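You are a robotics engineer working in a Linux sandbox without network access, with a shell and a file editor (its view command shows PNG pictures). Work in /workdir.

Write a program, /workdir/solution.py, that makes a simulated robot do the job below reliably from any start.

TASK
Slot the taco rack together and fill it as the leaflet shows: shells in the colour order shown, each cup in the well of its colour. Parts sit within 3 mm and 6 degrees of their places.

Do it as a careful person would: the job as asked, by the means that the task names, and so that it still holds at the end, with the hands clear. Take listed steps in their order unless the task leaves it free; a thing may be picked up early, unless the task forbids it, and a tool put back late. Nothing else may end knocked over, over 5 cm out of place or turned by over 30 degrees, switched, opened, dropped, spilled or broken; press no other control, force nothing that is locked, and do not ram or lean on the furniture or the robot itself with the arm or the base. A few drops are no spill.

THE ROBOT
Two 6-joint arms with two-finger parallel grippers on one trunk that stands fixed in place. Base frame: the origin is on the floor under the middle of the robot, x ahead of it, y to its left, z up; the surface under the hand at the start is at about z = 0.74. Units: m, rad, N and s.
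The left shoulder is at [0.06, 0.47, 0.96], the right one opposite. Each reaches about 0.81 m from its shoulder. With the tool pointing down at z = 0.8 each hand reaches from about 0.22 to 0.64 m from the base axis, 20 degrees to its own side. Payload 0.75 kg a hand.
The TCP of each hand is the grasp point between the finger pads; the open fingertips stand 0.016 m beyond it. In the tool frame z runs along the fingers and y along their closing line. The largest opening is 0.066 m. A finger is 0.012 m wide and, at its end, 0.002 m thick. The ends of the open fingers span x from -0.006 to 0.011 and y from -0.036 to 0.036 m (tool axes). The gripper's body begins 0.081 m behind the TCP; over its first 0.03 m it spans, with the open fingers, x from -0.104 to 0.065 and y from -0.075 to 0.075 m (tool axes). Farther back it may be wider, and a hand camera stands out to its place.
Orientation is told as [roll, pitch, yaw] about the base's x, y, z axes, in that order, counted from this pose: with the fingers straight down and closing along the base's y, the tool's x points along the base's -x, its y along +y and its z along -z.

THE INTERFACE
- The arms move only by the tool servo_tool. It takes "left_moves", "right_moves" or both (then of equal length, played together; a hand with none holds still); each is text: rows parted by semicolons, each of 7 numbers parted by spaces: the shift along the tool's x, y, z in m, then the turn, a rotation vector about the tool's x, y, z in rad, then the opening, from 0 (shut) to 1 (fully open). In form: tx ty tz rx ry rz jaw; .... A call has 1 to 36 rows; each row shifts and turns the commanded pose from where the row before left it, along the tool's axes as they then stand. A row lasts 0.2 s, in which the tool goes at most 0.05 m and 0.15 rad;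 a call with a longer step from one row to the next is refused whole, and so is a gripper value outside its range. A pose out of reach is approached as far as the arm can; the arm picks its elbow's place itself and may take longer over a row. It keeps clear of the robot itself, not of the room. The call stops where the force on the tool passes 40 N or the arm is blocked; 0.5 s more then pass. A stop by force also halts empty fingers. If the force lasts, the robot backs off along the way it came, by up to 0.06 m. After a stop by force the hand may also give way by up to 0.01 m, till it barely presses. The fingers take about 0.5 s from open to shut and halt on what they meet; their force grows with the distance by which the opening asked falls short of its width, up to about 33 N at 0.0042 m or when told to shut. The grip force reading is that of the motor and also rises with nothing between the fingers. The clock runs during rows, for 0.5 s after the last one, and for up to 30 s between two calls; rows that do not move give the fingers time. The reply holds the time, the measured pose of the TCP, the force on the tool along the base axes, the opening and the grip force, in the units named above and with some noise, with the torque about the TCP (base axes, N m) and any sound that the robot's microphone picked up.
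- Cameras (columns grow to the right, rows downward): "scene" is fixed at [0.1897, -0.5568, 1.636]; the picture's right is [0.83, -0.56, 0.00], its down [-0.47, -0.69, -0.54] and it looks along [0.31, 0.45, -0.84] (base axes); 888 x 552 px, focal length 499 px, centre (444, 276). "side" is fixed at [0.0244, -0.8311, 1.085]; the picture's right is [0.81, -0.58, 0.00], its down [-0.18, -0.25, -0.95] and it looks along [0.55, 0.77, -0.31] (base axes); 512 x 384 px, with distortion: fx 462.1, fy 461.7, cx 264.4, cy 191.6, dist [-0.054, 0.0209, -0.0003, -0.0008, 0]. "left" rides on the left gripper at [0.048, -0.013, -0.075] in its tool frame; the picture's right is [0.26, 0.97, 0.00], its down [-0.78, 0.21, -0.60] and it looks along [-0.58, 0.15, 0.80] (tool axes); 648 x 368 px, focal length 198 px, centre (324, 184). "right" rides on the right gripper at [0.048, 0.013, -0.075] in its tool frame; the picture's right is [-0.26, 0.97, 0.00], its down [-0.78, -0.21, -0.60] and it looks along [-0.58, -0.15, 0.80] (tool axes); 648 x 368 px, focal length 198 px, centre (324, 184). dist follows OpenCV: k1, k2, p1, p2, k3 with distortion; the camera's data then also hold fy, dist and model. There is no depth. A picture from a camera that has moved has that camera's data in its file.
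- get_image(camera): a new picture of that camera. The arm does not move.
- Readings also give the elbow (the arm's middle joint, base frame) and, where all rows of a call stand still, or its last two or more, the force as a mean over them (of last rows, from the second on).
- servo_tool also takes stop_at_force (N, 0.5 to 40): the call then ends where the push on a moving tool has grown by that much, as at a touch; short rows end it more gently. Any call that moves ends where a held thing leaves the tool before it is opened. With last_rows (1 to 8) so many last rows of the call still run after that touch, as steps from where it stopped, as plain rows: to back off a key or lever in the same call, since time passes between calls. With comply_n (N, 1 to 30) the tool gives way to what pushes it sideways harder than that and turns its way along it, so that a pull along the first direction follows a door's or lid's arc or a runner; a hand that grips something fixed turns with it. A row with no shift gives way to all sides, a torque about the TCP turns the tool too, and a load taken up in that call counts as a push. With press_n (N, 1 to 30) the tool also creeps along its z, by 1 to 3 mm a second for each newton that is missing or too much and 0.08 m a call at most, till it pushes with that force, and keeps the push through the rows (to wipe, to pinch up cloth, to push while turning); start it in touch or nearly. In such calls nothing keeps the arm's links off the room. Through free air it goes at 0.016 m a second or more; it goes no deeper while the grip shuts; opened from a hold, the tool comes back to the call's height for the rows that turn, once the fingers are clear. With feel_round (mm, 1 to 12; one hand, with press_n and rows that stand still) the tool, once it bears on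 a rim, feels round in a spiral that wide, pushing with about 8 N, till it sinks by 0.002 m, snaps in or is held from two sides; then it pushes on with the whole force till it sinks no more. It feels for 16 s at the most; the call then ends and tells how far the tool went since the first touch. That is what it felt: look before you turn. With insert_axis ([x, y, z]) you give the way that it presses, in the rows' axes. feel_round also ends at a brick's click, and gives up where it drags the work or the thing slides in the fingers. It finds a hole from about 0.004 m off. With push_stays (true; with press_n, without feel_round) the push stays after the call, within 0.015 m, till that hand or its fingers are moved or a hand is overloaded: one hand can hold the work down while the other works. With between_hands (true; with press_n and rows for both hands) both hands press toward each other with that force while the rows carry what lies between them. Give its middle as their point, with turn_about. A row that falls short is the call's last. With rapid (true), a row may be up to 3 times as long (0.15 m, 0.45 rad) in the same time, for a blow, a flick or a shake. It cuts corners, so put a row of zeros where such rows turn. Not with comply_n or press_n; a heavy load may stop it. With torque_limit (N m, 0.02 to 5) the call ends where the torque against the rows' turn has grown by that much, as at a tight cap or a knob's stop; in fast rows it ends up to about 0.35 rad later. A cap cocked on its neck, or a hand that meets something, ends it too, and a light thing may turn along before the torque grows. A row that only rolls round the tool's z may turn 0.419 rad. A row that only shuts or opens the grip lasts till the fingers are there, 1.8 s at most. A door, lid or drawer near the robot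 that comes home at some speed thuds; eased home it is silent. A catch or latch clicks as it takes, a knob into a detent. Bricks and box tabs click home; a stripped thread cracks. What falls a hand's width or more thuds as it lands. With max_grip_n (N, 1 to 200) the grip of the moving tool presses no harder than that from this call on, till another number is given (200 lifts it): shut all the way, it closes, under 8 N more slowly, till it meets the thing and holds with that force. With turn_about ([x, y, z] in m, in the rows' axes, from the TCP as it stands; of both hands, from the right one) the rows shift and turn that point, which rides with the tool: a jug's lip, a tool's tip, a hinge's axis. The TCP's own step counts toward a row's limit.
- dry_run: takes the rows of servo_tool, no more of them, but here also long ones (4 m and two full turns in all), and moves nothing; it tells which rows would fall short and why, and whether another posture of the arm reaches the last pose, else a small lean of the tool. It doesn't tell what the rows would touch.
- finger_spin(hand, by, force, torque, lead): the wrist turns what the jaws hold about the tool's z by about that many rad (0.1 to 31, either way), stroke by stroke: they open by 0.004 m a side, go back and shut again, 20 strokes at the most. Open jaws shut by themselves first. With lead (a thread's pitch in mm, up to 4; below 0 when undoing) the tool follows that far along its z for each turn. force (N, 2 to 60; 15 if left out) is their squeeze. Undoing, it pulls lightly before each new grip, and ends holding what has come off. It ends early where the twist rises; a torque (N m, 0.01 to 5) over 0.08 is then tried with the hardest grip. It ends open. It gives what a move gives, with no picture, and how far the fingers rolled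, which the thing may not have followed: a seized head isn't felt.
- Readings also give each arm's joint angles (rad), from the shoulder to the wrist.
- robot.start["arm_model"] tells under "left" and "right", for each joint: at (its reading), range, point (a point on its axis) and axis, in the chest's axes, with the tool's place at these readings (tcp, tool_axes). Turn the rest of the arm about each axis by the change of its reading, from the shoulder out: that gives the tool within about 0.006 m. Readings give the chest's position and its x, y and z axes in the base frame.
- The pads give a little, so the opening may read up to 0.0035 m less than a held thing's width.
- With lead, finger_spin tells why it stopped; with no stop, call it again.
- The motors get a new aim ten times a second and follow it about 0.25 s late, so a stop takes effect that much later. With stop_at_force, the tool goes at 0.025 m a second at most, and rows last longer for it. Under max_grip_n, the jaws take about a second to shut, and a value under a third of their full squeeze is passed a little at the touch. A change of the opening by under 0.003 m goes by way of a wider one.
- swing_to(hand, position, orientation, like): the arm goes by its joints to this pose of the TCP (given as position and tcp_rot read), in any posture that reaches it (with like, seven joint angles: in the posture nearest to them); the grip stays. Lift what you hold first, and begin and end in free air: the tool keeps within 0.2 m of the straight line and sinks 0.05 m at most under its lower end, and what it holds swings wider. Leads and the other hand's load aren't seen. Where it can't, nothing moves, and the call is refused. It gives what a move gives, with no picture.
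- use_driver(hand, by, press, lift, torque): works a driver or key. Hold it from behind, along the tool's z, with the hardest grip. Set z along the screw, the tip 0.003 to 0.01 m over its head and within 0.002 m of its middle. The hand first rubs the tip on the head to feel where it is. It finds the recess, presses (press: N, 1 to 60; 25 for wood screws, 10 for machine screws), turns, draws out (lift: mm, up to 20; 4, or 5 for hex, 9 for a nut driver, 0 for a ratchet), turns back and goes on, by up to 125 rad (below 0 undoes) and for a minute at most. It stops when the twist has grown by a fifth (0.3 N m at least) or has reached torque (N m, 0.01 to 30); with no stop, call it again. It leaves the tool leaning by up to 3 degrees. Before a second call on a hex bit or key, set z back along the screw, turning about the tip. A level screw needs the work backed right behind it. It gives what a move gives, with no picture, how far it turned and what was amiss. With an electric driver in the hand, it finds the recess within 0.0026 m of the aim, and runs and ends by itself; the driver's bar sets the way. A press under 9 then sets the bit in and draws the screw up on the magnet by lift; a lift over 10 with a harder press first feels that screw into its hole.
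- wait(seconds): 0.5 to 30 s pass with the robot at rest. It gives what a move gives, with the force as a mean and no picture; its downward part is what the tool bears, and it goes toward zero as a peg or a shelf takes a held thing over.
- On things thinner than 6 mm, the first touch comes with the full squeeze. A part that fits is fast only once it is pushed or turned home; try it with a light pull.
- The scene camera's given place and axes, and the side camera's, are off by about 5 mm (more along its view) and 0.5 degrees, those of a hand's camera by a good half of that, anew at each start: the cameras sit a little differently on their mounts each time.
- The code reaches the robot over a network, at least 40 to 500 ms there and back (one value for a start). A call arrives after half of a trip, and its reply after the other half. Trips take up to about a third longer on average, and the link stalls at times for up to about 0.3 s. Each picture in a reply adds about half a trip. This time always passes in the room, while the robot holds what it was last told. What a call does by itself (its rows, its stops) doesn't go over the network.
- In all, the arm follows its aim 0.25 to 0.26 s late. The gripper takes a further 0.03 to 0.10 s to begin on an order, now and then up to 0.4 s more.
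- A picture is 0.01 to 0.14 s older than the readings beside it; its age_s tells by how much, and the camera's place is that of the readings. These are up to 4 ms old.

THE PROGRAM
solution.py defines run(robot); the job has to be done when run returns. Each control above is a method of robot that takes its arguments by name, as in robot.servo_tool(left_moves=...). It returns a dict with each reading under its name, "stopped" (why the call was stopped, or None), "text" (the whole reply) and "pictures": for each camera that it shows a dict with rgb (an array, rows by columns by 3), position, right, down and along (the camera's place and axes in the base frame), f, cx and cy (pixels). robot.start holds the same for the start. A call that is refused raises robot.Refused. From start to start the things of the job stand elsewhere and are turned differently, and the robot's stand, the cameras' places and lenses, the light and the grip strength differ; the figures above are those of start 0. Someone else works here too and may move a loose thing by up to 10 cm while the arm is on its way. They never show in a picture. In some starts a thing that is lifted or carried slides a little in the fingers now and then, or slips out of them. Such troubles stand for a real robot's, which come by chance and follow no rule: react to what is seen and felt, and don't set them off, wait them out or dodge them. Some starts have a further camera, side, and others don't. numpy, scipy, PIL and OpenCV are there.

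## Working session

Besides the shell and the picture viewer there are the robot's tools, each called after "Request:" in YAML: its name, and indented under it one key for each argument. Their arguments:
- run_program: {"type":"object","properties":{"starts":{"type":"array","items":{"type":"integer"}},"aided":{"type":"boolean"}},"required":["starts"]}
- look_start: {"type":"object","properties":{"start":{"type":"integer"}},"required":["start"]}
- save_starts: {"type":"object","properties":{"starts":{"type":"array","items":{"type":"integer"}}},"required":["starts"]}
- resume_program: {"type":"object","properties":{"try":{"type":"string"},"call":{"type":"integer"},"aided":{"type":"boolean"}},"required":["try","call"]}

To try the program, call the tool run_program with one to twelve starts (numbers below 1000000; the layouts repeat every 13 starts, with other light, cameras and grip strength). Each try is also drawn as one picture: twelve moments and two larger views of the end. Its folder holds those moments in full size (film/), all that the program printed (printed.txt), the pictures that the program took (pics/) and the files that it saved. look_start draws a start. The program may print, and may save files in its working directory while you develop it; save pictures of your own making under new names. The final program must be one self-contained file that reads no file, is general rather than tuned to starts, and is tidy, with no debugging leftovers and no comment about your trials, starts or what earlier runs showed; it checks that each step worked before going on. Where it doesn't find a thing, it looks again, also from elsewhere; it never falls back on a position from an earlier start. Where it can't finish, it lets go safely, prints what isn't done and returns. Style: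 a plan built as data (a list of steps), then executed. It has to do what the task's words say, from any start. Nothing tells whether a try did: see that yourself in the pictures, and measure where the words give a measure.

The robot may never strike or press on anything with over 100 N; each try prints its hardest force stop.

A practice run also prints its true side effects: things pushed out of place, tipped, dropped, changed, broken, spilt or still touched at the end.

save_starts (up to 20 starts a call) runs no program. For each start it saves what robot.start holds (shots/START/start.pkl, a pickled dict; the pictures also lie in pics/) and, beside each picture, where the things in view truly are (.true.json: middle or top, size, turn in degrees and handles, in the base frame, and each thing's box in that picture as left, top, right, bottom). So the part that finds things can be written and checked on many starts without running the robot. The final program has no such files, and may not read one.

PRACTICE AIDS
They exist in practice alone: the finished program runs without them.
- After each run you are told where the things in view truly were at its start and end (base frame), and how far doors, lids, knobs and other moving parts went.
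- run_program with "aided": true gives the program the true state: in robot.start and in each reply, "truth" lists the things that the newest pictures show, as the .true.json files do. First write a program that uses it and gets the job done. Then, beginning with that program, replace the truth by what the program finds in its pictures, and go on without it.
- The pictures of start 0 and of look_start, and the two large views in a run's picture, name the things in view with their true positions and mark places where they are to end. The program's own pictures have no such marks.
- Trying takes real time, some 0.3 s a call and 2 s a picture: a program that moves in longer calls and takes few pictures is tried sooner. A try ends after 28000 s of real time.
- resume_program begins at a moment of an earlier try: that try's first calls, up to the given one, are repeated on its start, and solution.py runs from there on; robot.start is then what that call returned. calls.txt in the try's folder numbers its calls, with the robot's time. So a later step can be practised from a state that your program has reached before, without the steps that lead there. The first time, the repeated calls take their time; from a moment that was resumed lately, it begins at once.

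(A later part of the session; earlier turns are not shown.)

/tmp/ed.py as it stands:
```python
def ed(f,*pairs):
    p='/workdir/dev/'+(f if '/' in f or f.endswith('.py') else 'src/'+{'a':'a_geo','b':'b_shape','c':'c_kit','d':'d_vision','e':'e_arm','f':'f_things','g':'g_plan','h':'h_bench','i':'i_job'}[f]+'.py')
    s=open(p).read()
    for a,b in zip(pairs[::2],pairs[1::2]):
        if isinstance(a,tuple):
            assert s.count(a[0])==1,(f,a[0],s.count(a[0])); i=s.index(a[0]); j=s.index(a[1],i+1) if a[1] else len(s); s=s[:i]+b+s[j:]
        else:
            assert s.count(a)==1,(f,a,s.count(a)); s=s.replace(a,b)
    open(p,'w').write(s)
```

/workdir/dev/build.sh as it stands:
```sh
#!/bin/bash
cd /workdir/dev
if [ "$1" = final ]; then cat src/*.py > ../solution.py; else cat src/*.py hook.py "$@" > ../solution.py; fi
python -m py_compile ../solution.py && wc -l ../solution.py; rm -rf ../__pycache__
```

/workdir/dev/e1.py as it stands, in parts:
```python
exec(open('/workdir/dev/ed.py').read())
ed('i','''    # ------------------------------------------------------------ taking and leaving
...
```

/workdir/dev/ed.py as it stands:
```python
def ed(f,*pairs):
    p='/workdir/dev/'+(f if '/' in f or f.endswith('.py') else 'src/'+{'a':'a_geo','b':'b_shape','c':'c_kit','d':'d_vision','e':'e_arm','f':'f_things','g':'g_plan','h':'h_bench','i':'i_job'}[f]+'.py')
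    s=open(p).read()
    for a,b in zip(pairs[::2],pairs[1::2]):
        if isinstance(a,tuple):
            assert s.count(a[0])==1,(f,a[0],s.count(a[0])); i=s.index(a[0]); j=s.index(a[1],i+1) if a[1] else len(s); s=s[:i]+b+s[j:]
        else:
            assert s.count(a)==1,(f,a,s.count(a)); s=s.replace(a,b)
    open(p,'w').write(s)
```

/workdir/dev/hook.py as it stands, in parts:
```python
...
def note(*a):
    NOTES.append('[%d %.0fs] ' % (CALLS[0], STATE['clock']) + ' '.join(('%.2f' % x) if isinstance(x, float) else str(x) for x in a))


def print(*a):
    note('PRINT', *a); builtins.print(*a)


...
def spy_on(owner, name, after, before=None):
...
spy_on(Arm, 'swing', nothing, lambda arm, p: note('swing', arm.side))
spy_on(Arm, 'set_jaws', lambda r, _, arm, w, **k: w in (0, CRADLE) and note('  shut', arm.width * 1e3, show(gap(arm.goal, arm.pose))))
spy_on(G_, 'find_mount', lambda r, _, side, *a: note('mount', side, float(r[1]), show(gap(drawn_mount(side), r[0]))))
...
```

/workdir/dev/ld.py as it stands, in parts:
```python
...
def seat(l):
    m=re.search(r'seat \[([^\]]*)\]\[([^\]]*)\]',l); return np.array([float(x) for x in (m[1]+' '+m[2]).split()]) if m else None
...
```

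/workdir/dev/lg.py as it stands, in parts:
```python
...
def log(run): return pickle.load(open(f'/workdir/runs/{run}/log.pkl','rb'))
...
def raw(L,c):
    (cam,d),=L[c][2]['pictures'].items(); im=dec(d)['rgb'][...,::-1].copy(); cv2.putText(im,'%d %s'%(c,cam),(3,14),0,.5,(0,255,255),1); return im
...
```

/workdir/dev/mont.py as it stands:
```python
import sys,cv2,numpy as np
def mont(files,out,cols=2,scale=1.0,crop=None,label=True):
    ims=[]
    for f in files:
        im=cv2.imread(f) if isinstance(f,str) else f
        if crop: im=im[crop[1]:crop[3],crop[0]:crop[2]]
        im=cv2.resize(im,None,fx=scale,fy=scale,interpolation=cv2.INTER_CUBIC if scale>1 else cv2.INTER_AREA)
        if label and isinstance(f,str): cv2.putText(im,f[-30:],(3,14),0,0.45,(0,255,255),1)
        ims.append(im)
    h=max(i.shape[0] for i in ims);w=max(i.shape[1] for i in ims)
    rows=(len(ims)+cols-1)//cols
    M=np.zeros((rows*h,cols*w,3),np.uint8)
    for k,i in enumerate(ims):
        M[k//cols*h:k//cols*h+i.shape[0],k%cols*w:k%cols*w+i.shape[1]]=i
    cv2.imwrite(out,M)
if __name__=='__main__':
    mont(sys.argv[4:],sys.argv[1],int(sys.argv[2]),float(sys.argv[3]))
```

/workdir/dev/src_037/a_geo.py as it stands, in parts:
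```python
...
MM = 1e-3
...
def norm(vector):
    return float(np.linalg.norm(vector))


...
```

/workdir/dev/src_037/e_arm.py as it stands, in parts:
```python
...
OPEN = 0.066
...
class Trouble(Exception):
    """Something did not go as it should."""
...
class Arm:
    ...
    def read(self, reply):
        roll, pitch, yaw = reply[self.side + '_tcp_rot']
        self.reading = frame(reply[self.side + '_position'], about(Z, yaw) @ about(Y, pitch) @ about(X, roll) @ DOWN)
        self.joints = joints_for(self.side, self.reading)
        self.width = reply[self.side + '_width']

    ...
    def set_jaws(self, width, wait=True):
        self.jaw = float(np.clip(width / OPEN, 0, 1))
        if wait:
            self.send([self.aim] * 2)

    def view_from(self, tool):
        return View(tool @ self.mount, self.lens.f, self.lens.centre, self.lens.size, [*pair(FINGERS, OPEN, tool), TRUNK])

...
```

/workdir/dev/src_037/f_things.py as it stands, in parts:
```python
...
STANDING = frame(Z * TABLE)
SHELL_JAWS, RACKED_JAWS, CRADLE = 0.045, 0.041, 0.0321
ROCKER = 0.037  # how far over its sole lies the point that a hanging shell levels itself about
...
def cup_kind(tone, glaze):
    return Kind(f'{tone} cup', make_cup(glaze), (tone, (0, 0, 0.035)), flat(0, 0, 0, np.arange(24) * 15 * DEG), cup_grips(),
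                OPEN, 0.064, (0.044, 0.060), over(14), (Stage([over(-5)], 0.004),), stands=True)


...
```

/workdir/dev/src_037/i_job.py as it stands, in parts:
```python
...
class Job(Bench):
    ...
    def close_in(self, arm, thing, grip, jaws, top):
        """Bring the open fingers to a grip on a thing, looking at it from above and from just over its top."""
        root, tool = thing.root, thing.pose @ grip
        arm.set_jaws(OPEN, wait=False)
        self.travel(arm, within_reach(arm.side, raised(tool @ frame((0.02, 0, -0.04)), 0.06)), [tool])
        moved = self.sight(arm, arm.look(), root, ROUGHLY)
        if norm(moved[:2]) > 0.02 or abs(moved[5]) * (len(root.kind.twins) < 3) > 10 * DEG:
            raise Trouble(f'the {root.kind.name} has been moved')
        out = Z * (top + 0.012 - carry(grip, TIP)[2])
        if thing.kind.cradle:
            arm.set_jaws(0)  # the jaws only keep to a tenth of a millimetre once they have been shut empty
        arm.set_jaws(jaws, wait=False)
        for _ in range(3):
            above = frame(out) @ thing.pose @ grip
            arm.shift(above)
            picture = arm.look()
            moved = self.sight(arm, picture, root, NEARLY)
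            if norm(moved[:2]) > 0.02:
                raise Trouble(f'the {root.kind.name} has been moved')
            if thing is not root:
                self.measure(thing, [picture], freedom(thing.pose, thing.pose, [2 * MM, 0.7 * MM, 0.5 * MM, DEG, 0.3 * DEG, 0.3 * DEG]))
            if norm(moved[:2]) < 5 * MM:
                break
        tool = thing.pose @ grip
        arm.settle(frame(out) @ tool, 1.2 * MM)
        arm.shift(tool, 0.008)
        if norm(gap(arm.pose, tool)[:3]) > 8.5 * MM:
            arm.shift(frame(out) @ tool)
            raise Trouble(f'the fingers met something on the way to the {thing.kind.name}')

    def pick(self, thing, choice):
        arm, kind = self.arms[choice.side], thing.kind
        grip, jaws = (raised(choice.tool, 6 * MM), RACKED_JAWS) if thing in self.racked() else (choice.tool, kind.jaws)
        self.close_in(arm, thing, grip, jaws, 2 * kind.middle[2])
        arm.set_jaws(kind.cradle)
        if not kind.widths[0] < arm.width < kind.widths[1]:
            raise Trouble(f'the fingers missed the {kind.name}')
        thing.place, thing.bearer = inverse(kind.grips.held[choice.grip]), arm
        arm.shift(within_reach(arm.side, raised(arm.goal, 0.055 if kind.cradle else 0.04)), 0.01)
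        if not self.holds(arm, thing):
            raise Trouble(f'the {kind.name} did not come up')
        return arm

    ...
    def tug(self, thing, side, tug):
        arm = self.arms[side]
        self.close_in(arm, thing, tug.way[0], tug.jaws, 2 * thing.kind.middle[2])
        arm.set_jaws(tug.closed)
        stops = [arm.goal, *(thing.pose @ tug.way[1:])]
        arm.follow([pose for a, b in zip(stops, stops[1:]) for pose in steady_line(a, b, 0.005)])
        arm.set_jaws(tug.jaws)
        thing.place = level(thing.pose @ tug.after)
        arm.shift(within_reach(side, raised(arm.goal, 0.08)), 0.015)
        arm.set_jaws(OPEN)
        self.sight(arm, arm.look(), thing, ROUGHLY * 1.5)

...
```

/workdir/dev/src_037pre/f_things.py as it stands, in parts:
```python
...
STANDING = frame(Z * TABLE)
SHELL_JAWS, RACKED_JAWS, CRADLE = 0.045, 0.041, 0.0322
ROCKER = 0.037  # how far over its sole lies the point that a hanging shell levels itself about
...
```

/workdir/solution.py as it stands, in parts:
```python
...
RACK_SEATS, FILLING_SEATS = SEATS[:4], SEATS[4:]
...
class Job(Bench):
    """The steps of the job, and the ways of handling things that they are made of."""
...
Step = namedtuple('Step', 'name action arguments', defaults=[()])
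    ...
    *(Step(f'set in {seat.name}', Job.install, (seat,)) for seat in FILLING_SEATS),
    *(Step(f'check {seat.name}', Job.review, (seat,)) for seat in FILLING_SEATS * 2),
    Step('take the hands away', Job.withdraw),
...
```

```bash
cd /workdir/dev; export OMP_NUM_THREADS=1 OPENBLAS_NUM_THREADS=1; python - <<'P'
exec(open('/workdir/dev/ed.py').read())
ed('f', "0.045, 0.041, 0.0321", "0.045, 0.041, 0.0322", "OPEN, 0.064, (0.044, 0.060)", "OPEN, 0.0615, (0.044, 0.060)")
ed('i', """        if thing.kind.cradle:
            arm.set_jaws(0)  # the jaws only keep to a tenth of a millimetre once they have been shut empty
""", "",
"        arm.set_jaws(kind.cradle)\n", "        arm.close_to(kind.cradle)\n",
"        arm.set_jaws(tug.closed)\n", "        arm.close_to(tug.closed)\n")
ed('e', "    def view_from(self, tool):", '''    def close_to(self, width):
        """Shut the jaws, or bring them to rest at about a width: they move in steps, so none must be left to take."""
        for _ in range(4):
            self.set_jaws(width)
            if not 0 < width < OPEN or -0.05 * MM < width - self.width < 0.35 * MM:
                return
            if abs(width - self.width) > MM:
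                break
            width = self.width + 0.15 * MM
        raise Trouble(f'the {self.side} jaws do not come to rest')

    def view_from(self, tool):''')
ed('hook.py', "spy_on(Arm, 'set_jaws', lambda r, _, arm, w, **k: w in (0, CRADLE) and note(", "spy_on(Arm, 'set_jaws', lambda r, _, arm, w, **k: (w == 0 or abs(w - CRADLE) < .79 * MM) and note(")
P
./build.sh final; python - <<'P'
exec(open('/workdir/dev/lg.py').read())
L=log('037_start207')
for c in (246,247,248,249,250,251,252):
    n,k,r=L[c]; s='left'
    print(c,n,len(k.get(s+'_moves','').split(';')),r.get(s+'_position'),r.get(s+'_width'),r.get(s+'_force'),[ (t['centre'],t['tilt'],t['yaw']) for t in (r.get('truth') or []) if t['name'] in('notched rail',)] if n=='get_image' else '', [l for l in r['text'].split('\n') if 'sound' in l])
rows=L[248][1]['left_moves'].split(';'); print(np.round([np.linalg.norm(np.array(r.split(),float)[:3])*1e3 for r in rows])); print(L[248][2]['text'][:600])
print([(t['centre'],t['tilt'],t['yaw']) for t in L[329][2]['truth'] if t['name']=='notched rail'])
mont([raw(L,c) for c in (247,252,266,296)],'/workdir/dev/v/a.png',2)
P
```

```text
2242 ../solution.py
246 servo_tool 7 [0.511, 0.2365, 0.8252] 0.004 [0.5, -1.4, -3.6]  []
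247 get_image 1 None None None [([0.489, 0.27, 0.768], 0, 33.0), ([0.511, 0.239, 0.807], 1, 34.0)] []
248 servo_tool 36 [0.4643, 0.1276, 0.8662] 0.0 [1.8, -2.7, 0.3]  []
249 servo_tool 4 [0.4672, 0.1263, 0.9181] 0.0 [-0.3, -0.8, -2.6]  []
250 get_image 1 None None None [([0.489, 0.27, 0.768], 0, 33.0), ([0.472, 0.141, 0.752], 63, -17.0)] []
251 swing_to 1 [0.4672, 0.1266, 0.9177] 0.0 [2.3, -1.7, 0.8]  []
252 servo_tool 1 [0.467, 0.1267, 0.9174] 0.0 [2.4, -1.9, 0.2]  []
[10. 20. 10.  0.  4.  2.  3.  4.  5.  7.  6.  7.  8. 11. 18. 10. 11. 11. 11. 12. 12. 12. 12. 12. 12. 12. 11. 11. 10. 10.  9.  8.  7.  7.  6.  5.]
clock: 554.9
left_position: [0.4643, 0.1276, 0.8662]
left_tcp_rot: [-0.007, -0.202, -0.485]
left_force: [1.8, -2.7, 0.3]
left_ft_torque: [0.1, 0.12, 0.0]
left_width: 0.0
left_finger_force: 16.9
left_joint angles: [0.717, 0.579, 0.0, 1.391, -0.047, 0.976, 0.251]
left_elbow: [0.2208, 0.3289, 1.1778]
right_position: [0.3691, -0.1999, 0.8536]
right_tcp_rot: [-0.019, -0.99, 1.561]
right_force: [0.4, -0.9, -0.2]
right_ft_torque: [0.02, -0.01, -0.05]
right_width: 0.066
right_finger_force: 0.0
right_joint angles: [0.328, 0.367, 0.0, 2.222, 1.524, 0.899, -2.478]
right_elbow: [0.2152, -0.4171, 1.219]
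le
[([0.489, 0.27, 0.768], 0, 33.0), ([0.472, 0.141, 0.752], 63, -17.0)]Traceback (most recent call last):
  File "<stdin>", line 8, in <module>
  File "<string>", line 13, in raw
ValueError: not enough values to unpack (expected 1, got 0)
```

```bash
cd /workdir/runs; python ../dev/mont.py ../dev/v/a.png 3 0.9 037_start207/pics/{284_left,287_left,299_left,301_left,303_left,332_left}.png; ls 037_start207/pics/28*; for r in 032_start147 032_start151 032_start152; do grep -h "STOPPED\|pick" $r/notes.txt | cut -c1-70 | tr '\n' '|' | sed 's/cost [0-9.]* grip//g; s/ [0-9]*s\]/]/g'; echo; done
```

```text
037_start207/pics/284_left.json
037_start207/pics/284_left.png
037_start207/pics/287_left.json
037_start207/pics/287_left.png
[39] pick yellow shell right  0 [32.5 -6.1]|[55] pick red cup right  4 [ 43.8 -10.8]|[73] pick green cup left  1 [44.4 10.1]|[83] STOPPED stopped in row 7 (left hand): the held thing left th|[88] pick green cup left  1 [44.3 10.1]|[143] pick cross foot left  3 [44.8 20.5]|[171] pick cross foot left  3 [46.3 23.5]|[207] pick notched rail left  3 [47.5 26.9]|[246] pick notched rail left  3 [48.7 30.2]|[282] pick yellow shell right  0 [ 26.5 -14.3]|[320] pick yellow shell right  0 [ 39.6 -27.9]|[441] pick yellow shell right  0 [ 39. -27.]|[476] pick yellow shell right  0 [ 24.1 -26.9]|[533] pick purple shell right  1 [ 59.7 -29.4]|[582] pick purple shell right  1 [ 64.1 -38.7]|[634] pick red cup left  1 [26.6 15.6]|[671] pick green cup left  2 [48.9 40.4]|
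[45] pick red cup left  2 [38.  -3.9]|[84] pick cross foot left  2 [51.5 20.5]|[118] pick cross foot left  6 [53.2 17.6]|[155] pick notched rail left  6 [49.6 23.5]|[200] pick notched rail left  3 [47.7 26.6]|[257] pick yellow shell right  0 [ 47.  -34.8]|[316] pick yellow shell right  2 [ 64.8 -54. ]|[369] pick purple shell right  0 [ 31.3 -39.1]|[416] pick purple shell right  1 [ 66.4 -35.3]|[450] pick red cup right  4 [29.1 15.5]|[460] STOPPED stopped in row 7 (right hand): the held thing left |[465] pick red cup right  4 [29.1 17. ]|[500] pick green cup right  1 [ 41.  -25.9]|
[39] pick red cup left  1 [43.5 12.8]|[77] pick cross foot left  3 [49.3 22.6]|[106] pick cross foot left  3 [50.1 25.9]|[135] pick notched rail left  3 [51.2 29.3]|[176] pick notched rail left  3 [52.1 32.7]|[210] pick yellow shell right  0 [31.8 -7. ]|[286] pick yellow shell right  0 [ 49.  -34.4]|[337] pick yellow shell right  2 [ 70.4 -39.5]|[372] pick purple shell right  0 [ 45.4 -42.3]|[409] pick purple shell right  1 [ 62.7 -29.2]|[458] pick red cup left  1 [34.1 28. ]|[491] pick green cup right  1 [ 43.7 -24.4]|[510] pick green cup left  1 [24.1  2.9]|[542] pick green cup left  1 [49.1 13.1]|[552] STOPPED stopped in row 7 (left hand): the held thing left |[558] pick green cup left  1 [49.  12.9]|
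```

View /workdir/dev/v/a.png

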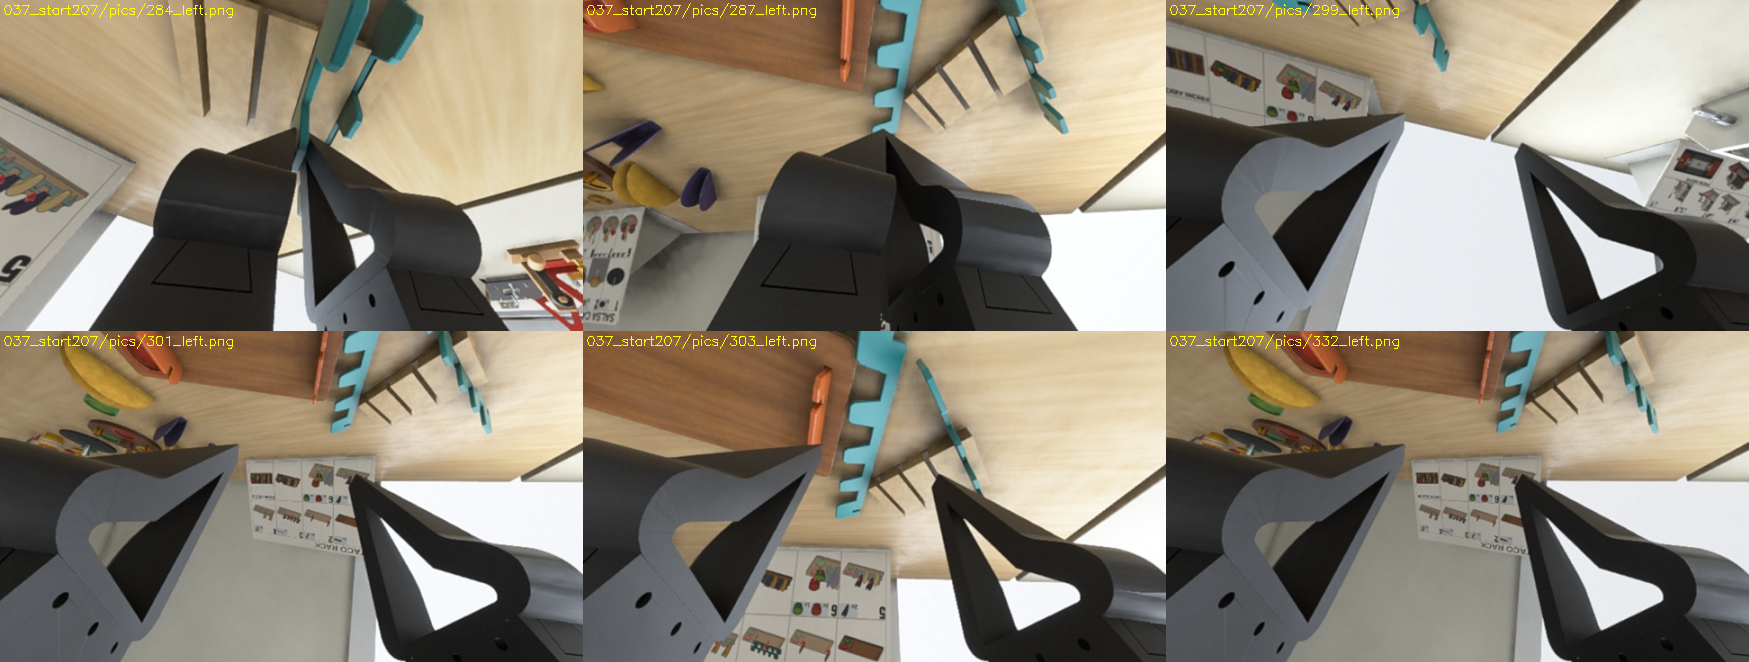

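```bash
cd /workdir/dev; export OMP_NUM_THREADS=1 OPENBLAS_NUM_THREADS=1; python - <<'P'
exec(open('/workdir/dev/ed.py').read())
ed('i', "*(Step(f'check {seat.name}', Job.review, (seat,)) for seat in FILLING_SEATS * 2),", "*(Step(f'{verb} {seat.name}', Job.review, (seat,)) for verb in ('check', 'recheck') for seat in FILLING_SEATS),")
P
./build.sh final; python - <<'P'
import ast,re,collections
s=open('/workdir/solution.py').read(); t=ast.parse(s)
words=collections.Counter(re.findall(r'[A-Za-z_]\w*',s))
names=[]
for n in ast.walk(t):
    if isinstance(n,(ast.FunctionDef,ast.ClassDef)): names.append(n.name)
    if isinstance(n,ast.Name) and isinstance(n.ctx,ast.Store): names.append(n.id)
    if isinstance(n,ast.Attribute) and isinstance(n.ctx,ast.Store): names.append(n.attr)
    if isinstance(n,ast.alias): names.append(n.asname or n.name)
    if isinstance(n,ast.arg): names.append(n.arg)
print('unused',sorted({n for n in names if words[n]<2}))
for f in ast.walk(t):
    if isinstance(f,ast.FunctionDef):
        loads={n.id for n in ast.walk(f) if isinstance(n,ast.Name) and isinstance(n.ctx,ast.Load)}
        u={n.id for n in ast.walk(f) if isinstance(n,ast.Name) and isinstance(n.ctx,ast.Store)}|{a.arg for a in f.args.args}
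        u=u-loads-{'_','self'}
        if u: print(f.name,u)
L=s.split('\n'); print(collections.Counter(min(len(l)//5*5,200) for l in L if len(l)>115))
P
cat src/a_geo.py; sed -n 1,127p src/b_shape.py
```

```text
2242 ../solution.py
unused ['WELL_RADIUS', '__post_init__', 'run']
Counter({115: 52, 120: 42, 125: 13, 130: 8, 135: 1})
import itertools
from collections import namedtuple
from dataclasses import dataclass

import cv2
import numpy as np
from scipy.optimize import least_squares
from scipy.spatial.transform import Rotation

# ---------------------------------------------------------------- geometry

X, Y, Z = np.eye(3)
MM = 1e-3
DEG = np.pi / 180
SAME = np.eye(4)


def turn(vector):
    """The rotation matrix of a rotation vector."""
    return cv2.Rodrigues(np.asarray(vector, float))[0]


def about(axis, angles):
    """The rotation matrices about a unit axis, for an angle or an array of them."""
    angles, (x, y, z) = np.asarray(angles)[..., None, None], axis
    skew = np.array([(0, -z, y), (z, 0, -x), (-y, x, 0)])
    return np.eye(3) + np.sin(angles) * skew + (1 - np.cos(angles)) * (skew @ skew)


def turn_of(rotation):
    """The rotation vector of a rotation matrix."""
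    axis = (rotation - rotation.T)[[2, 0, 1], [1, 2, 0]] / 2
    sine, cosine = np.linalg.norm(axis), (np.trace(rotation) - 1) / 2
    if cosine < -0.9:
        return cv2.Rodrigues(rotation)[0].ravel()
    return axis * np.arctan2(sine, cosine) / max(sine, 1e-12)


def frame(position=(0, 0, 0), rotation=SAME[:3, :3]):
    """A pose, or an array of poses."""
    poses = np.zeros(np.broadcast_shapes(np.shape(position)[:-1], rotation.shape[:-2]) + (4, 4))
    poses[..., :3, :3], poses[..., :3, 3], poses[..., 3, 3] = rotation, position, 1
    return poses


def flat(x, y, z, yaw):
    return frame(np.stack(np.broadcast_arrays(x, y, z), -1), about(Z, yaw))


def inverse(poses):
    back = np.swapaxes(poses[..., :3, :3], -1, -2)
    return frame(-(back @ poses[..., :3, 3:])[..., 0], back)


def carry(poses, points):
    """Points as a pose places them, or as each of an array of poses does."""
    shifts = poses[:3, 3] if poses.ndim == 2 else poses[..., None, :3, 3]
    return np.asarray(points) @ np.swapaxes(poses[..., :3, :3], -1, -2) + shifts


def nudged(pose, step):
    """The pose shifted by step[:3] and turned by step[3:] about its own origin, in world axes."""
    return frame(pose[:3, 3] + step[:3], turn(step[3:]) @ pose[:3, :3])


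def raised(pose, height):
    return frame(Z * height) @ pose


def gap(start, end):
    """The step that nudges start onto end."""
    return np.r_[end[:3, 3] - start[:3, 3], turn_of(end[:3, :3] @ start[:3, :3].T)]


def between(start, end, share):
    return nudged(start, gap(start, end) * share)


def yaw_of(pose):
    return np.arctan2(pose[..., 1, 0], pose[..., 0, 0])


def lean_of(pose):
    return np.arccos(np.clip(pose[2, 2], -1, 1))


def wrap(angle, period=2 * np.pi):
    return (angle + period / 2) % period - period / 2


def unit(vectors):
    return vectors / np.maximum(np.linalg.norm(vectors, axis=-1, keepdims=True), 1e-12)


def norm(vector):
    return float(np.linalg.norm(vector))


def passed_on(slack, body, other):
    """The steps that another body takes along with a body; slack holds that one's steps as columns."""
    return np.vstack([slack[:3] + np.cross(slack[3:].T, other[:3, 3] - body[:3, 3]).T, slack[3:]])


def freedom(body, pivot, sizes):
    """The slack of a body that comes of shifts and turns of given sizes in the pivot's frame."""
    return passed_on(turned(np.diag(sizes), pivot), pivot, body)


def turned(slack, pose):
    """A slack that is told in the axes of a pose, in the axes that the pose is told in."""
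    return np.kron(np.eye(2), pose[:3, :3]) @ slack


def firmness_of(slack):
    """The inverse of a slack's covariance."""
    return np.linalg.inv(slack @ slack.T + 1e-10 * np.eye(6))


def slack_of(spread):
    """The slack that has a given covariance."""
    sizes, axes = np.linalg.eigh(spread)
    return axes * np.sqrt(np.maximum(sizes, 0))


def cheapest(options):
    """Of tuples that begin with a cost, the cheapest."""
    return min(options, key=lambda option: option[0])


def batches(items, size):
    return [items[first:first + size] for first in range(0, len(items), size)]


def grid(x_range, y_range, pitch):
    return np.dstack(np.meshgrid(np.arange(*x_range, pitch), np.arange(*y_range, pitch))).reshape(-1, 2)


def excess(value, limit, scale):
    """A cost that grows with the square of how far the value passes the limit."""
    return (np.maximum(value - limit, 0) / scale) ** 2


def crowding(room, least, ample):
    """A cost that sets in below ample room, rises steeply toward the least, and is endless beyond that."""
    share = np.clip((room - least) / (ample - least), 0, 1)
    return np.where(room < least, np.inf, 3 * (1 - share) ** 2 / (share + 0.2))


# ---------------------------------------------------------------- shapes

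COMPASS = unit(np.array([way for way in itertools.product((-1, 0, 1), repeat=3) if any(way)], float))


class Shape:
    """A solid as polygons, with marks spaced along the edges that a camera can make out.

    A mark holds a point, the edge's direction, the normals of the faces on its two sides,
    the way out of its colour, and whether it shows even where it is no silhouette.
    """

    def __init__(self, faces, tone=None, lines=(), spacing=1.5 * MM, creases=True):
        faces = [np.asarray(face, float) for face in faces]
        normals = [unit(np.cross(face, np.roll(face, -1, 0)).sum(0)) for face in faces]
        self.colour = tone
        self.corners = np.unique(np.vstack(faces or [np.zeros(3)]).round(6), axis=0)
        self.triangles = np.array([face[[0, i, i + 1]] for face in faces for i in range(1, len(face) - 1)])
        self.fans = np.array([len(face) - 2 for face in faces])
        self.normals = np.array(normals)
        self.radius = np.linalg.norm(self.corners, axis=1).max()
        self.bounds = np.vstack([COMPASS, *normals[:8]])
        self.extents = (self.corners @ self.bounds.T).max(0)
        sides = {}
        for face, normal in zip(faces, normals):
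            for a, b in zip(face, np.roll(face, -1, 0)):
                key = tuple(sorted((tuple(a.round(6)), tuple(b.round(6)))))
                sides.setdefault(key, []).append(normal)
        edges = [(a, b, n[0], n[1], unit(n[0] + n[1]), creases and n[0] @ n[1] < 0.5, tone, False)
                 for (a, b), n in sides.items() if tone and len(n) == 2 and n[0] @ n[1] < 0.99999]
        edges += [(a, b, normal, normal, out, True, colour, True) for a, b, normal, out, colour in lines]
        marks = []
        for a, b, *rest in edges:
            a, b = np.array(a), np.array(b)
            count = max(1, int(round(norm(b - a) / spacing)))
            marks += [(a + (b - a) * (i + 0.5) / count, (b - a) / count, *rest) for i in range(count)]
        columns = [np.array(column) for column in zip(*marks)] or [np.zeros((0, 3))] * 5 + [np.zeros(0, bool)] * 3
        self.point, self.along, self.left, self.right, self.out, self.crease, self.tone, self.painted = columns


def prism(outline, low, high, axes=(X, Y, Z)):
    """The faces of an anticlockwise outline drawn out along the third axis."""
    under, over = (np.c_[outline, np.full(len(outline), level)] @ np.array(axes) for level in (low, high))
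    walls = [[under[i - 1], under[i], over[i], over[i - 1]] for i in range(len(outline))]
    return [under[::-1], over] + walls


def plate(half, tone):
    """A flat part on edge, from the right half of its outline in mm; its origin is mid-bottom."""
    outline = np.vstack([half, np.array(half)[::-1] * [-1, 1]]) * MM
    return Shape(prism(outline, -PLATE / 2, PLATE / 2, (X, Z, -Y)), tone)


def skin(rings):
    """The faces that join rings of points, each anticlockwise seen from the next."""
    faces = [[a[i - 1], a[i], b[i], b[i - 1]] for a, b in zip(rings, rings[1:]) for i in range(len(a))]
    return faces + [rings[0][::-1], rings[-1]]


def circle(radius, centre=(0, 0), count=48):
    angles = np.arange(count) * 2 * np.pi / count
    return np.c_[np.cos(angles), np.sin(angles)] * radius + centre


def oblong(length, width, centre=(0, 0)):
    return np.array([(1, -1), (1, 1), (-1, 1), (-1, -1)]) * (length / 2, width / 2) + centre


def at_height(outline, height):
    return np.c_[outline, np.full(len(outline), height)]


def drawn(outline, height, tone):
    """The lines round a level patch of one colour."""
    points = at_height(outline, height)
    return [(a, b, Z, unit(np.cross(b - a, Z)), tone) for a, b in zip(points, np.roll(points, -1, 0))]


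def hidden(eye, points, bodies, slack=1.2 * MM):
    """Which points lie behind one of the bodies, given as (shape, pose), seen from the eye."""
    rays = points - eye
    lengths = np.linalg.norm(rays, axis=1)
    rays = rays / lengths[:, None]
    covered = np.zeros(len(points), bool)
    for shape, pose in bodies:
        centre = pose[:3, 3] - eye
        near = np.flatnonzero(~covered & (centre @ centre - (rays @ centre) ** 2 < shape.radius ** 2))
        if not len(near):
            continue
        local_eye = carry(inverse(pose), eye)
        firsts = np.cumsum(shape.fans) - shape.fans
        depths = ((shape.triangles[firsts, 0] - local_eye) * shape.normals).sum(1)
        front = depths < 0
        if not front.any():
            continue
        local = rays[near] @ pose[:3, :3]
        corners = shape.triangles[np.repeat(front, shape.fans)] - local_eye
        signs = [local @ np.cross(corners[:, i - 1], corners[:, i]).T > 0 for i in range(3)]
        inside = ((signs[0] == signs[1]) & (signs[1] == signs[2])).astype(np.uint8)
        inside = np.add.reduceat(inside, np.cumsum(shape.fans[front]) - shape.fans[front], axis=1) % 2 == 1
        slopes = np.minimum(local @ shape.normals[front].T, -1e-9)
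        covered[near] = (inside & (depths[front] / slopes < lengths[near, None] - slack)).any(1)
    return covered


def clearance(points, bodies, ample=0.05):
    """About how far each set of points (the last but one axis) stays from the bodies, up to an ample distance."""
    sets = points.reshape(-1, *points.shape[-2:])
    coordinates = np.swapaxes(sets, 1, 2).copy()
    low, high, least = coordinates.min(2), coordinates.max(2), np.full(len(sets), ample)
    for shape, pose in bodies:
        bounds = shape.bounds @ pose[:3, :3].T
        extents = (shape.extents + bounds @ pose[:3, 3])[:, None]
        at_least = (np.maximum(bounds, 0) @ low.T + np.minimum(bounds, 0) @ high.T - extents).max(0)
        for batch in batches(np.flatnonzero(at_least < least), 40):
            rooms = (bounds @ sets[batch].reshape(-1, 3).T - extents).max(0)
            least[batch] = np.minimum(least[batch], rooms.reshape(len(batch), -1).min(1))
    return least.reshape(points.shape[:-2])


def spread_over(shape, spacing=0.012):
    """Points on a shape's edges, about the spacing apart."""
    shares = np.linspace(0, 1, 30)[:, None, None, None]
    points = (shape.triangles * shares + np.roll(shape.triangles, 1, 1) * (1 - shares)).reshape(-1, 3)
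    return points[np.unique(np.floor(points / spacing), axis=0, return_index=True)[1]]
```

```bash
cd /workdir/dev; awk 'length>125 {print FILENAME":"FNR": "$0}' src/*.py | cut -c5-
```

```text
c_kit.py:56: LEAFLET = Shape(prism([(0, 0), (0.004, 0), (0.138, 0.265), (0.134, 0.265)], -0.21, 0.21, (X, Z, -Y)), 'paper', spacing=4 * MM)
d_vision.py:263:     return Fit(pose, float(agrees.mean()) if len(agrees) else 0.0, int(agrees.sum()), slack_of(np.linalg.inv(normal)[:6, :6]))
f_things.py:139:     for (x, y, heading, jaws, cost), flip, tilt in itertools.product(walls, (0, np.pi), np.array([-15, 0, 15, 30, 40]) * DEG):
g_plan.py:120:                 fetching = {side: np.minimum(fetching[side], by_stopover + PARKING_COST * (side != nearer)) for side in SHOULDERS}
g_plan.py:156:     """(cost, side, pinch, steps, things that hinder it) of the first of the few easy pulls that take the board along a way."""
g_plan.py:192:     fixed = [thing for thing in things if thing not in loose and thing.root is not board and not isinstance(thing.bearer, Arm)]
g_plan.py:215:         cost, side, pinch, steps, hinder = first_pull(ways[index], bodies, riders, list(itertools.compress(loose, ~swept[:, index])))
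g_plan.py:226:                      @ frame(rotation=about(Z, twist * DEG)) @ frame(-arm.mount[:3, 3] - distance * about(Y, -sight * DEG) @ Z)
g_plan.py:238:         ends = [within_reach(side, raised(pose, height - pose[2, 3])) if height > pose[2, 3] else pose for pose in (start, end)]
h_bench.py:104:         view.tie_to(self.board.pose, foresee(view, BOARD, self.board.pose, self.board_slack(arm), [*others, (shape, pose)]).slack)
h_bench.py:112:         tools = viewpoints(arm, carry(pose, thing.kind.middle), (0.2, 0.24, 0.29), range(-60, 61, 30), (22, 32, 45, 60, 72), (12, 24))
h_bench.py:140:         yaws, region = {LEAFLET_KIND: ((-0.3, 0.3), BACKDROP), TURNTABLE_KIND: ((0, 0.01), region)}.get(kind, (whole_turn, region))
h_bench.py:144:             found = [(merit * (1 - excess(lookup(picture.tone('wood'), picture.project(carry(pose, ring))).mean(), 0.4, 0.6)), pose)
h_bench.py:222:         fit = locate(picture, parts, board, slack, self.bodies(self.board, *(self.filled[seat.name] for seat in rack)) + arm_bodies)
i_job.py:50:                 self.measure(thing, [picture], freedom(thing.pose, thing.pose, [2 * MM, 0.7 * MM, 0.5 * MM, DEG, 0.3 * DEG, 0.3 * DEG]))
i_job.py:77:         return self.measure(thing, pictures, np.c_[play, arm.wobble(thing.pose, 0.4), pictures[-1].slack_at(thing.pose)]).support
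i_job.py:181:                 if other.bearer is None and other is not thing and clearance(carry(other.pose, other.kind.points), [around]) < 0]
i_job.py:207:                 if np.linalg.norm(carry(self.board.pose, BOARD.corners) - carry(leg[-1], BOARD.corners), axis=1).max() > 0.04:
i_job.py:305:         watchers = [watcher] if self.watch(watcher, thing, self.board.pose @ place @ between(SAME, kind.hover, 0.5), sweep) else []
i_job.py:358:         if seat not in self.reviewed and not (thing and self.sits(thing, seat, self.close_look(thing), 0.87 * seat.kind.leeway)):
```

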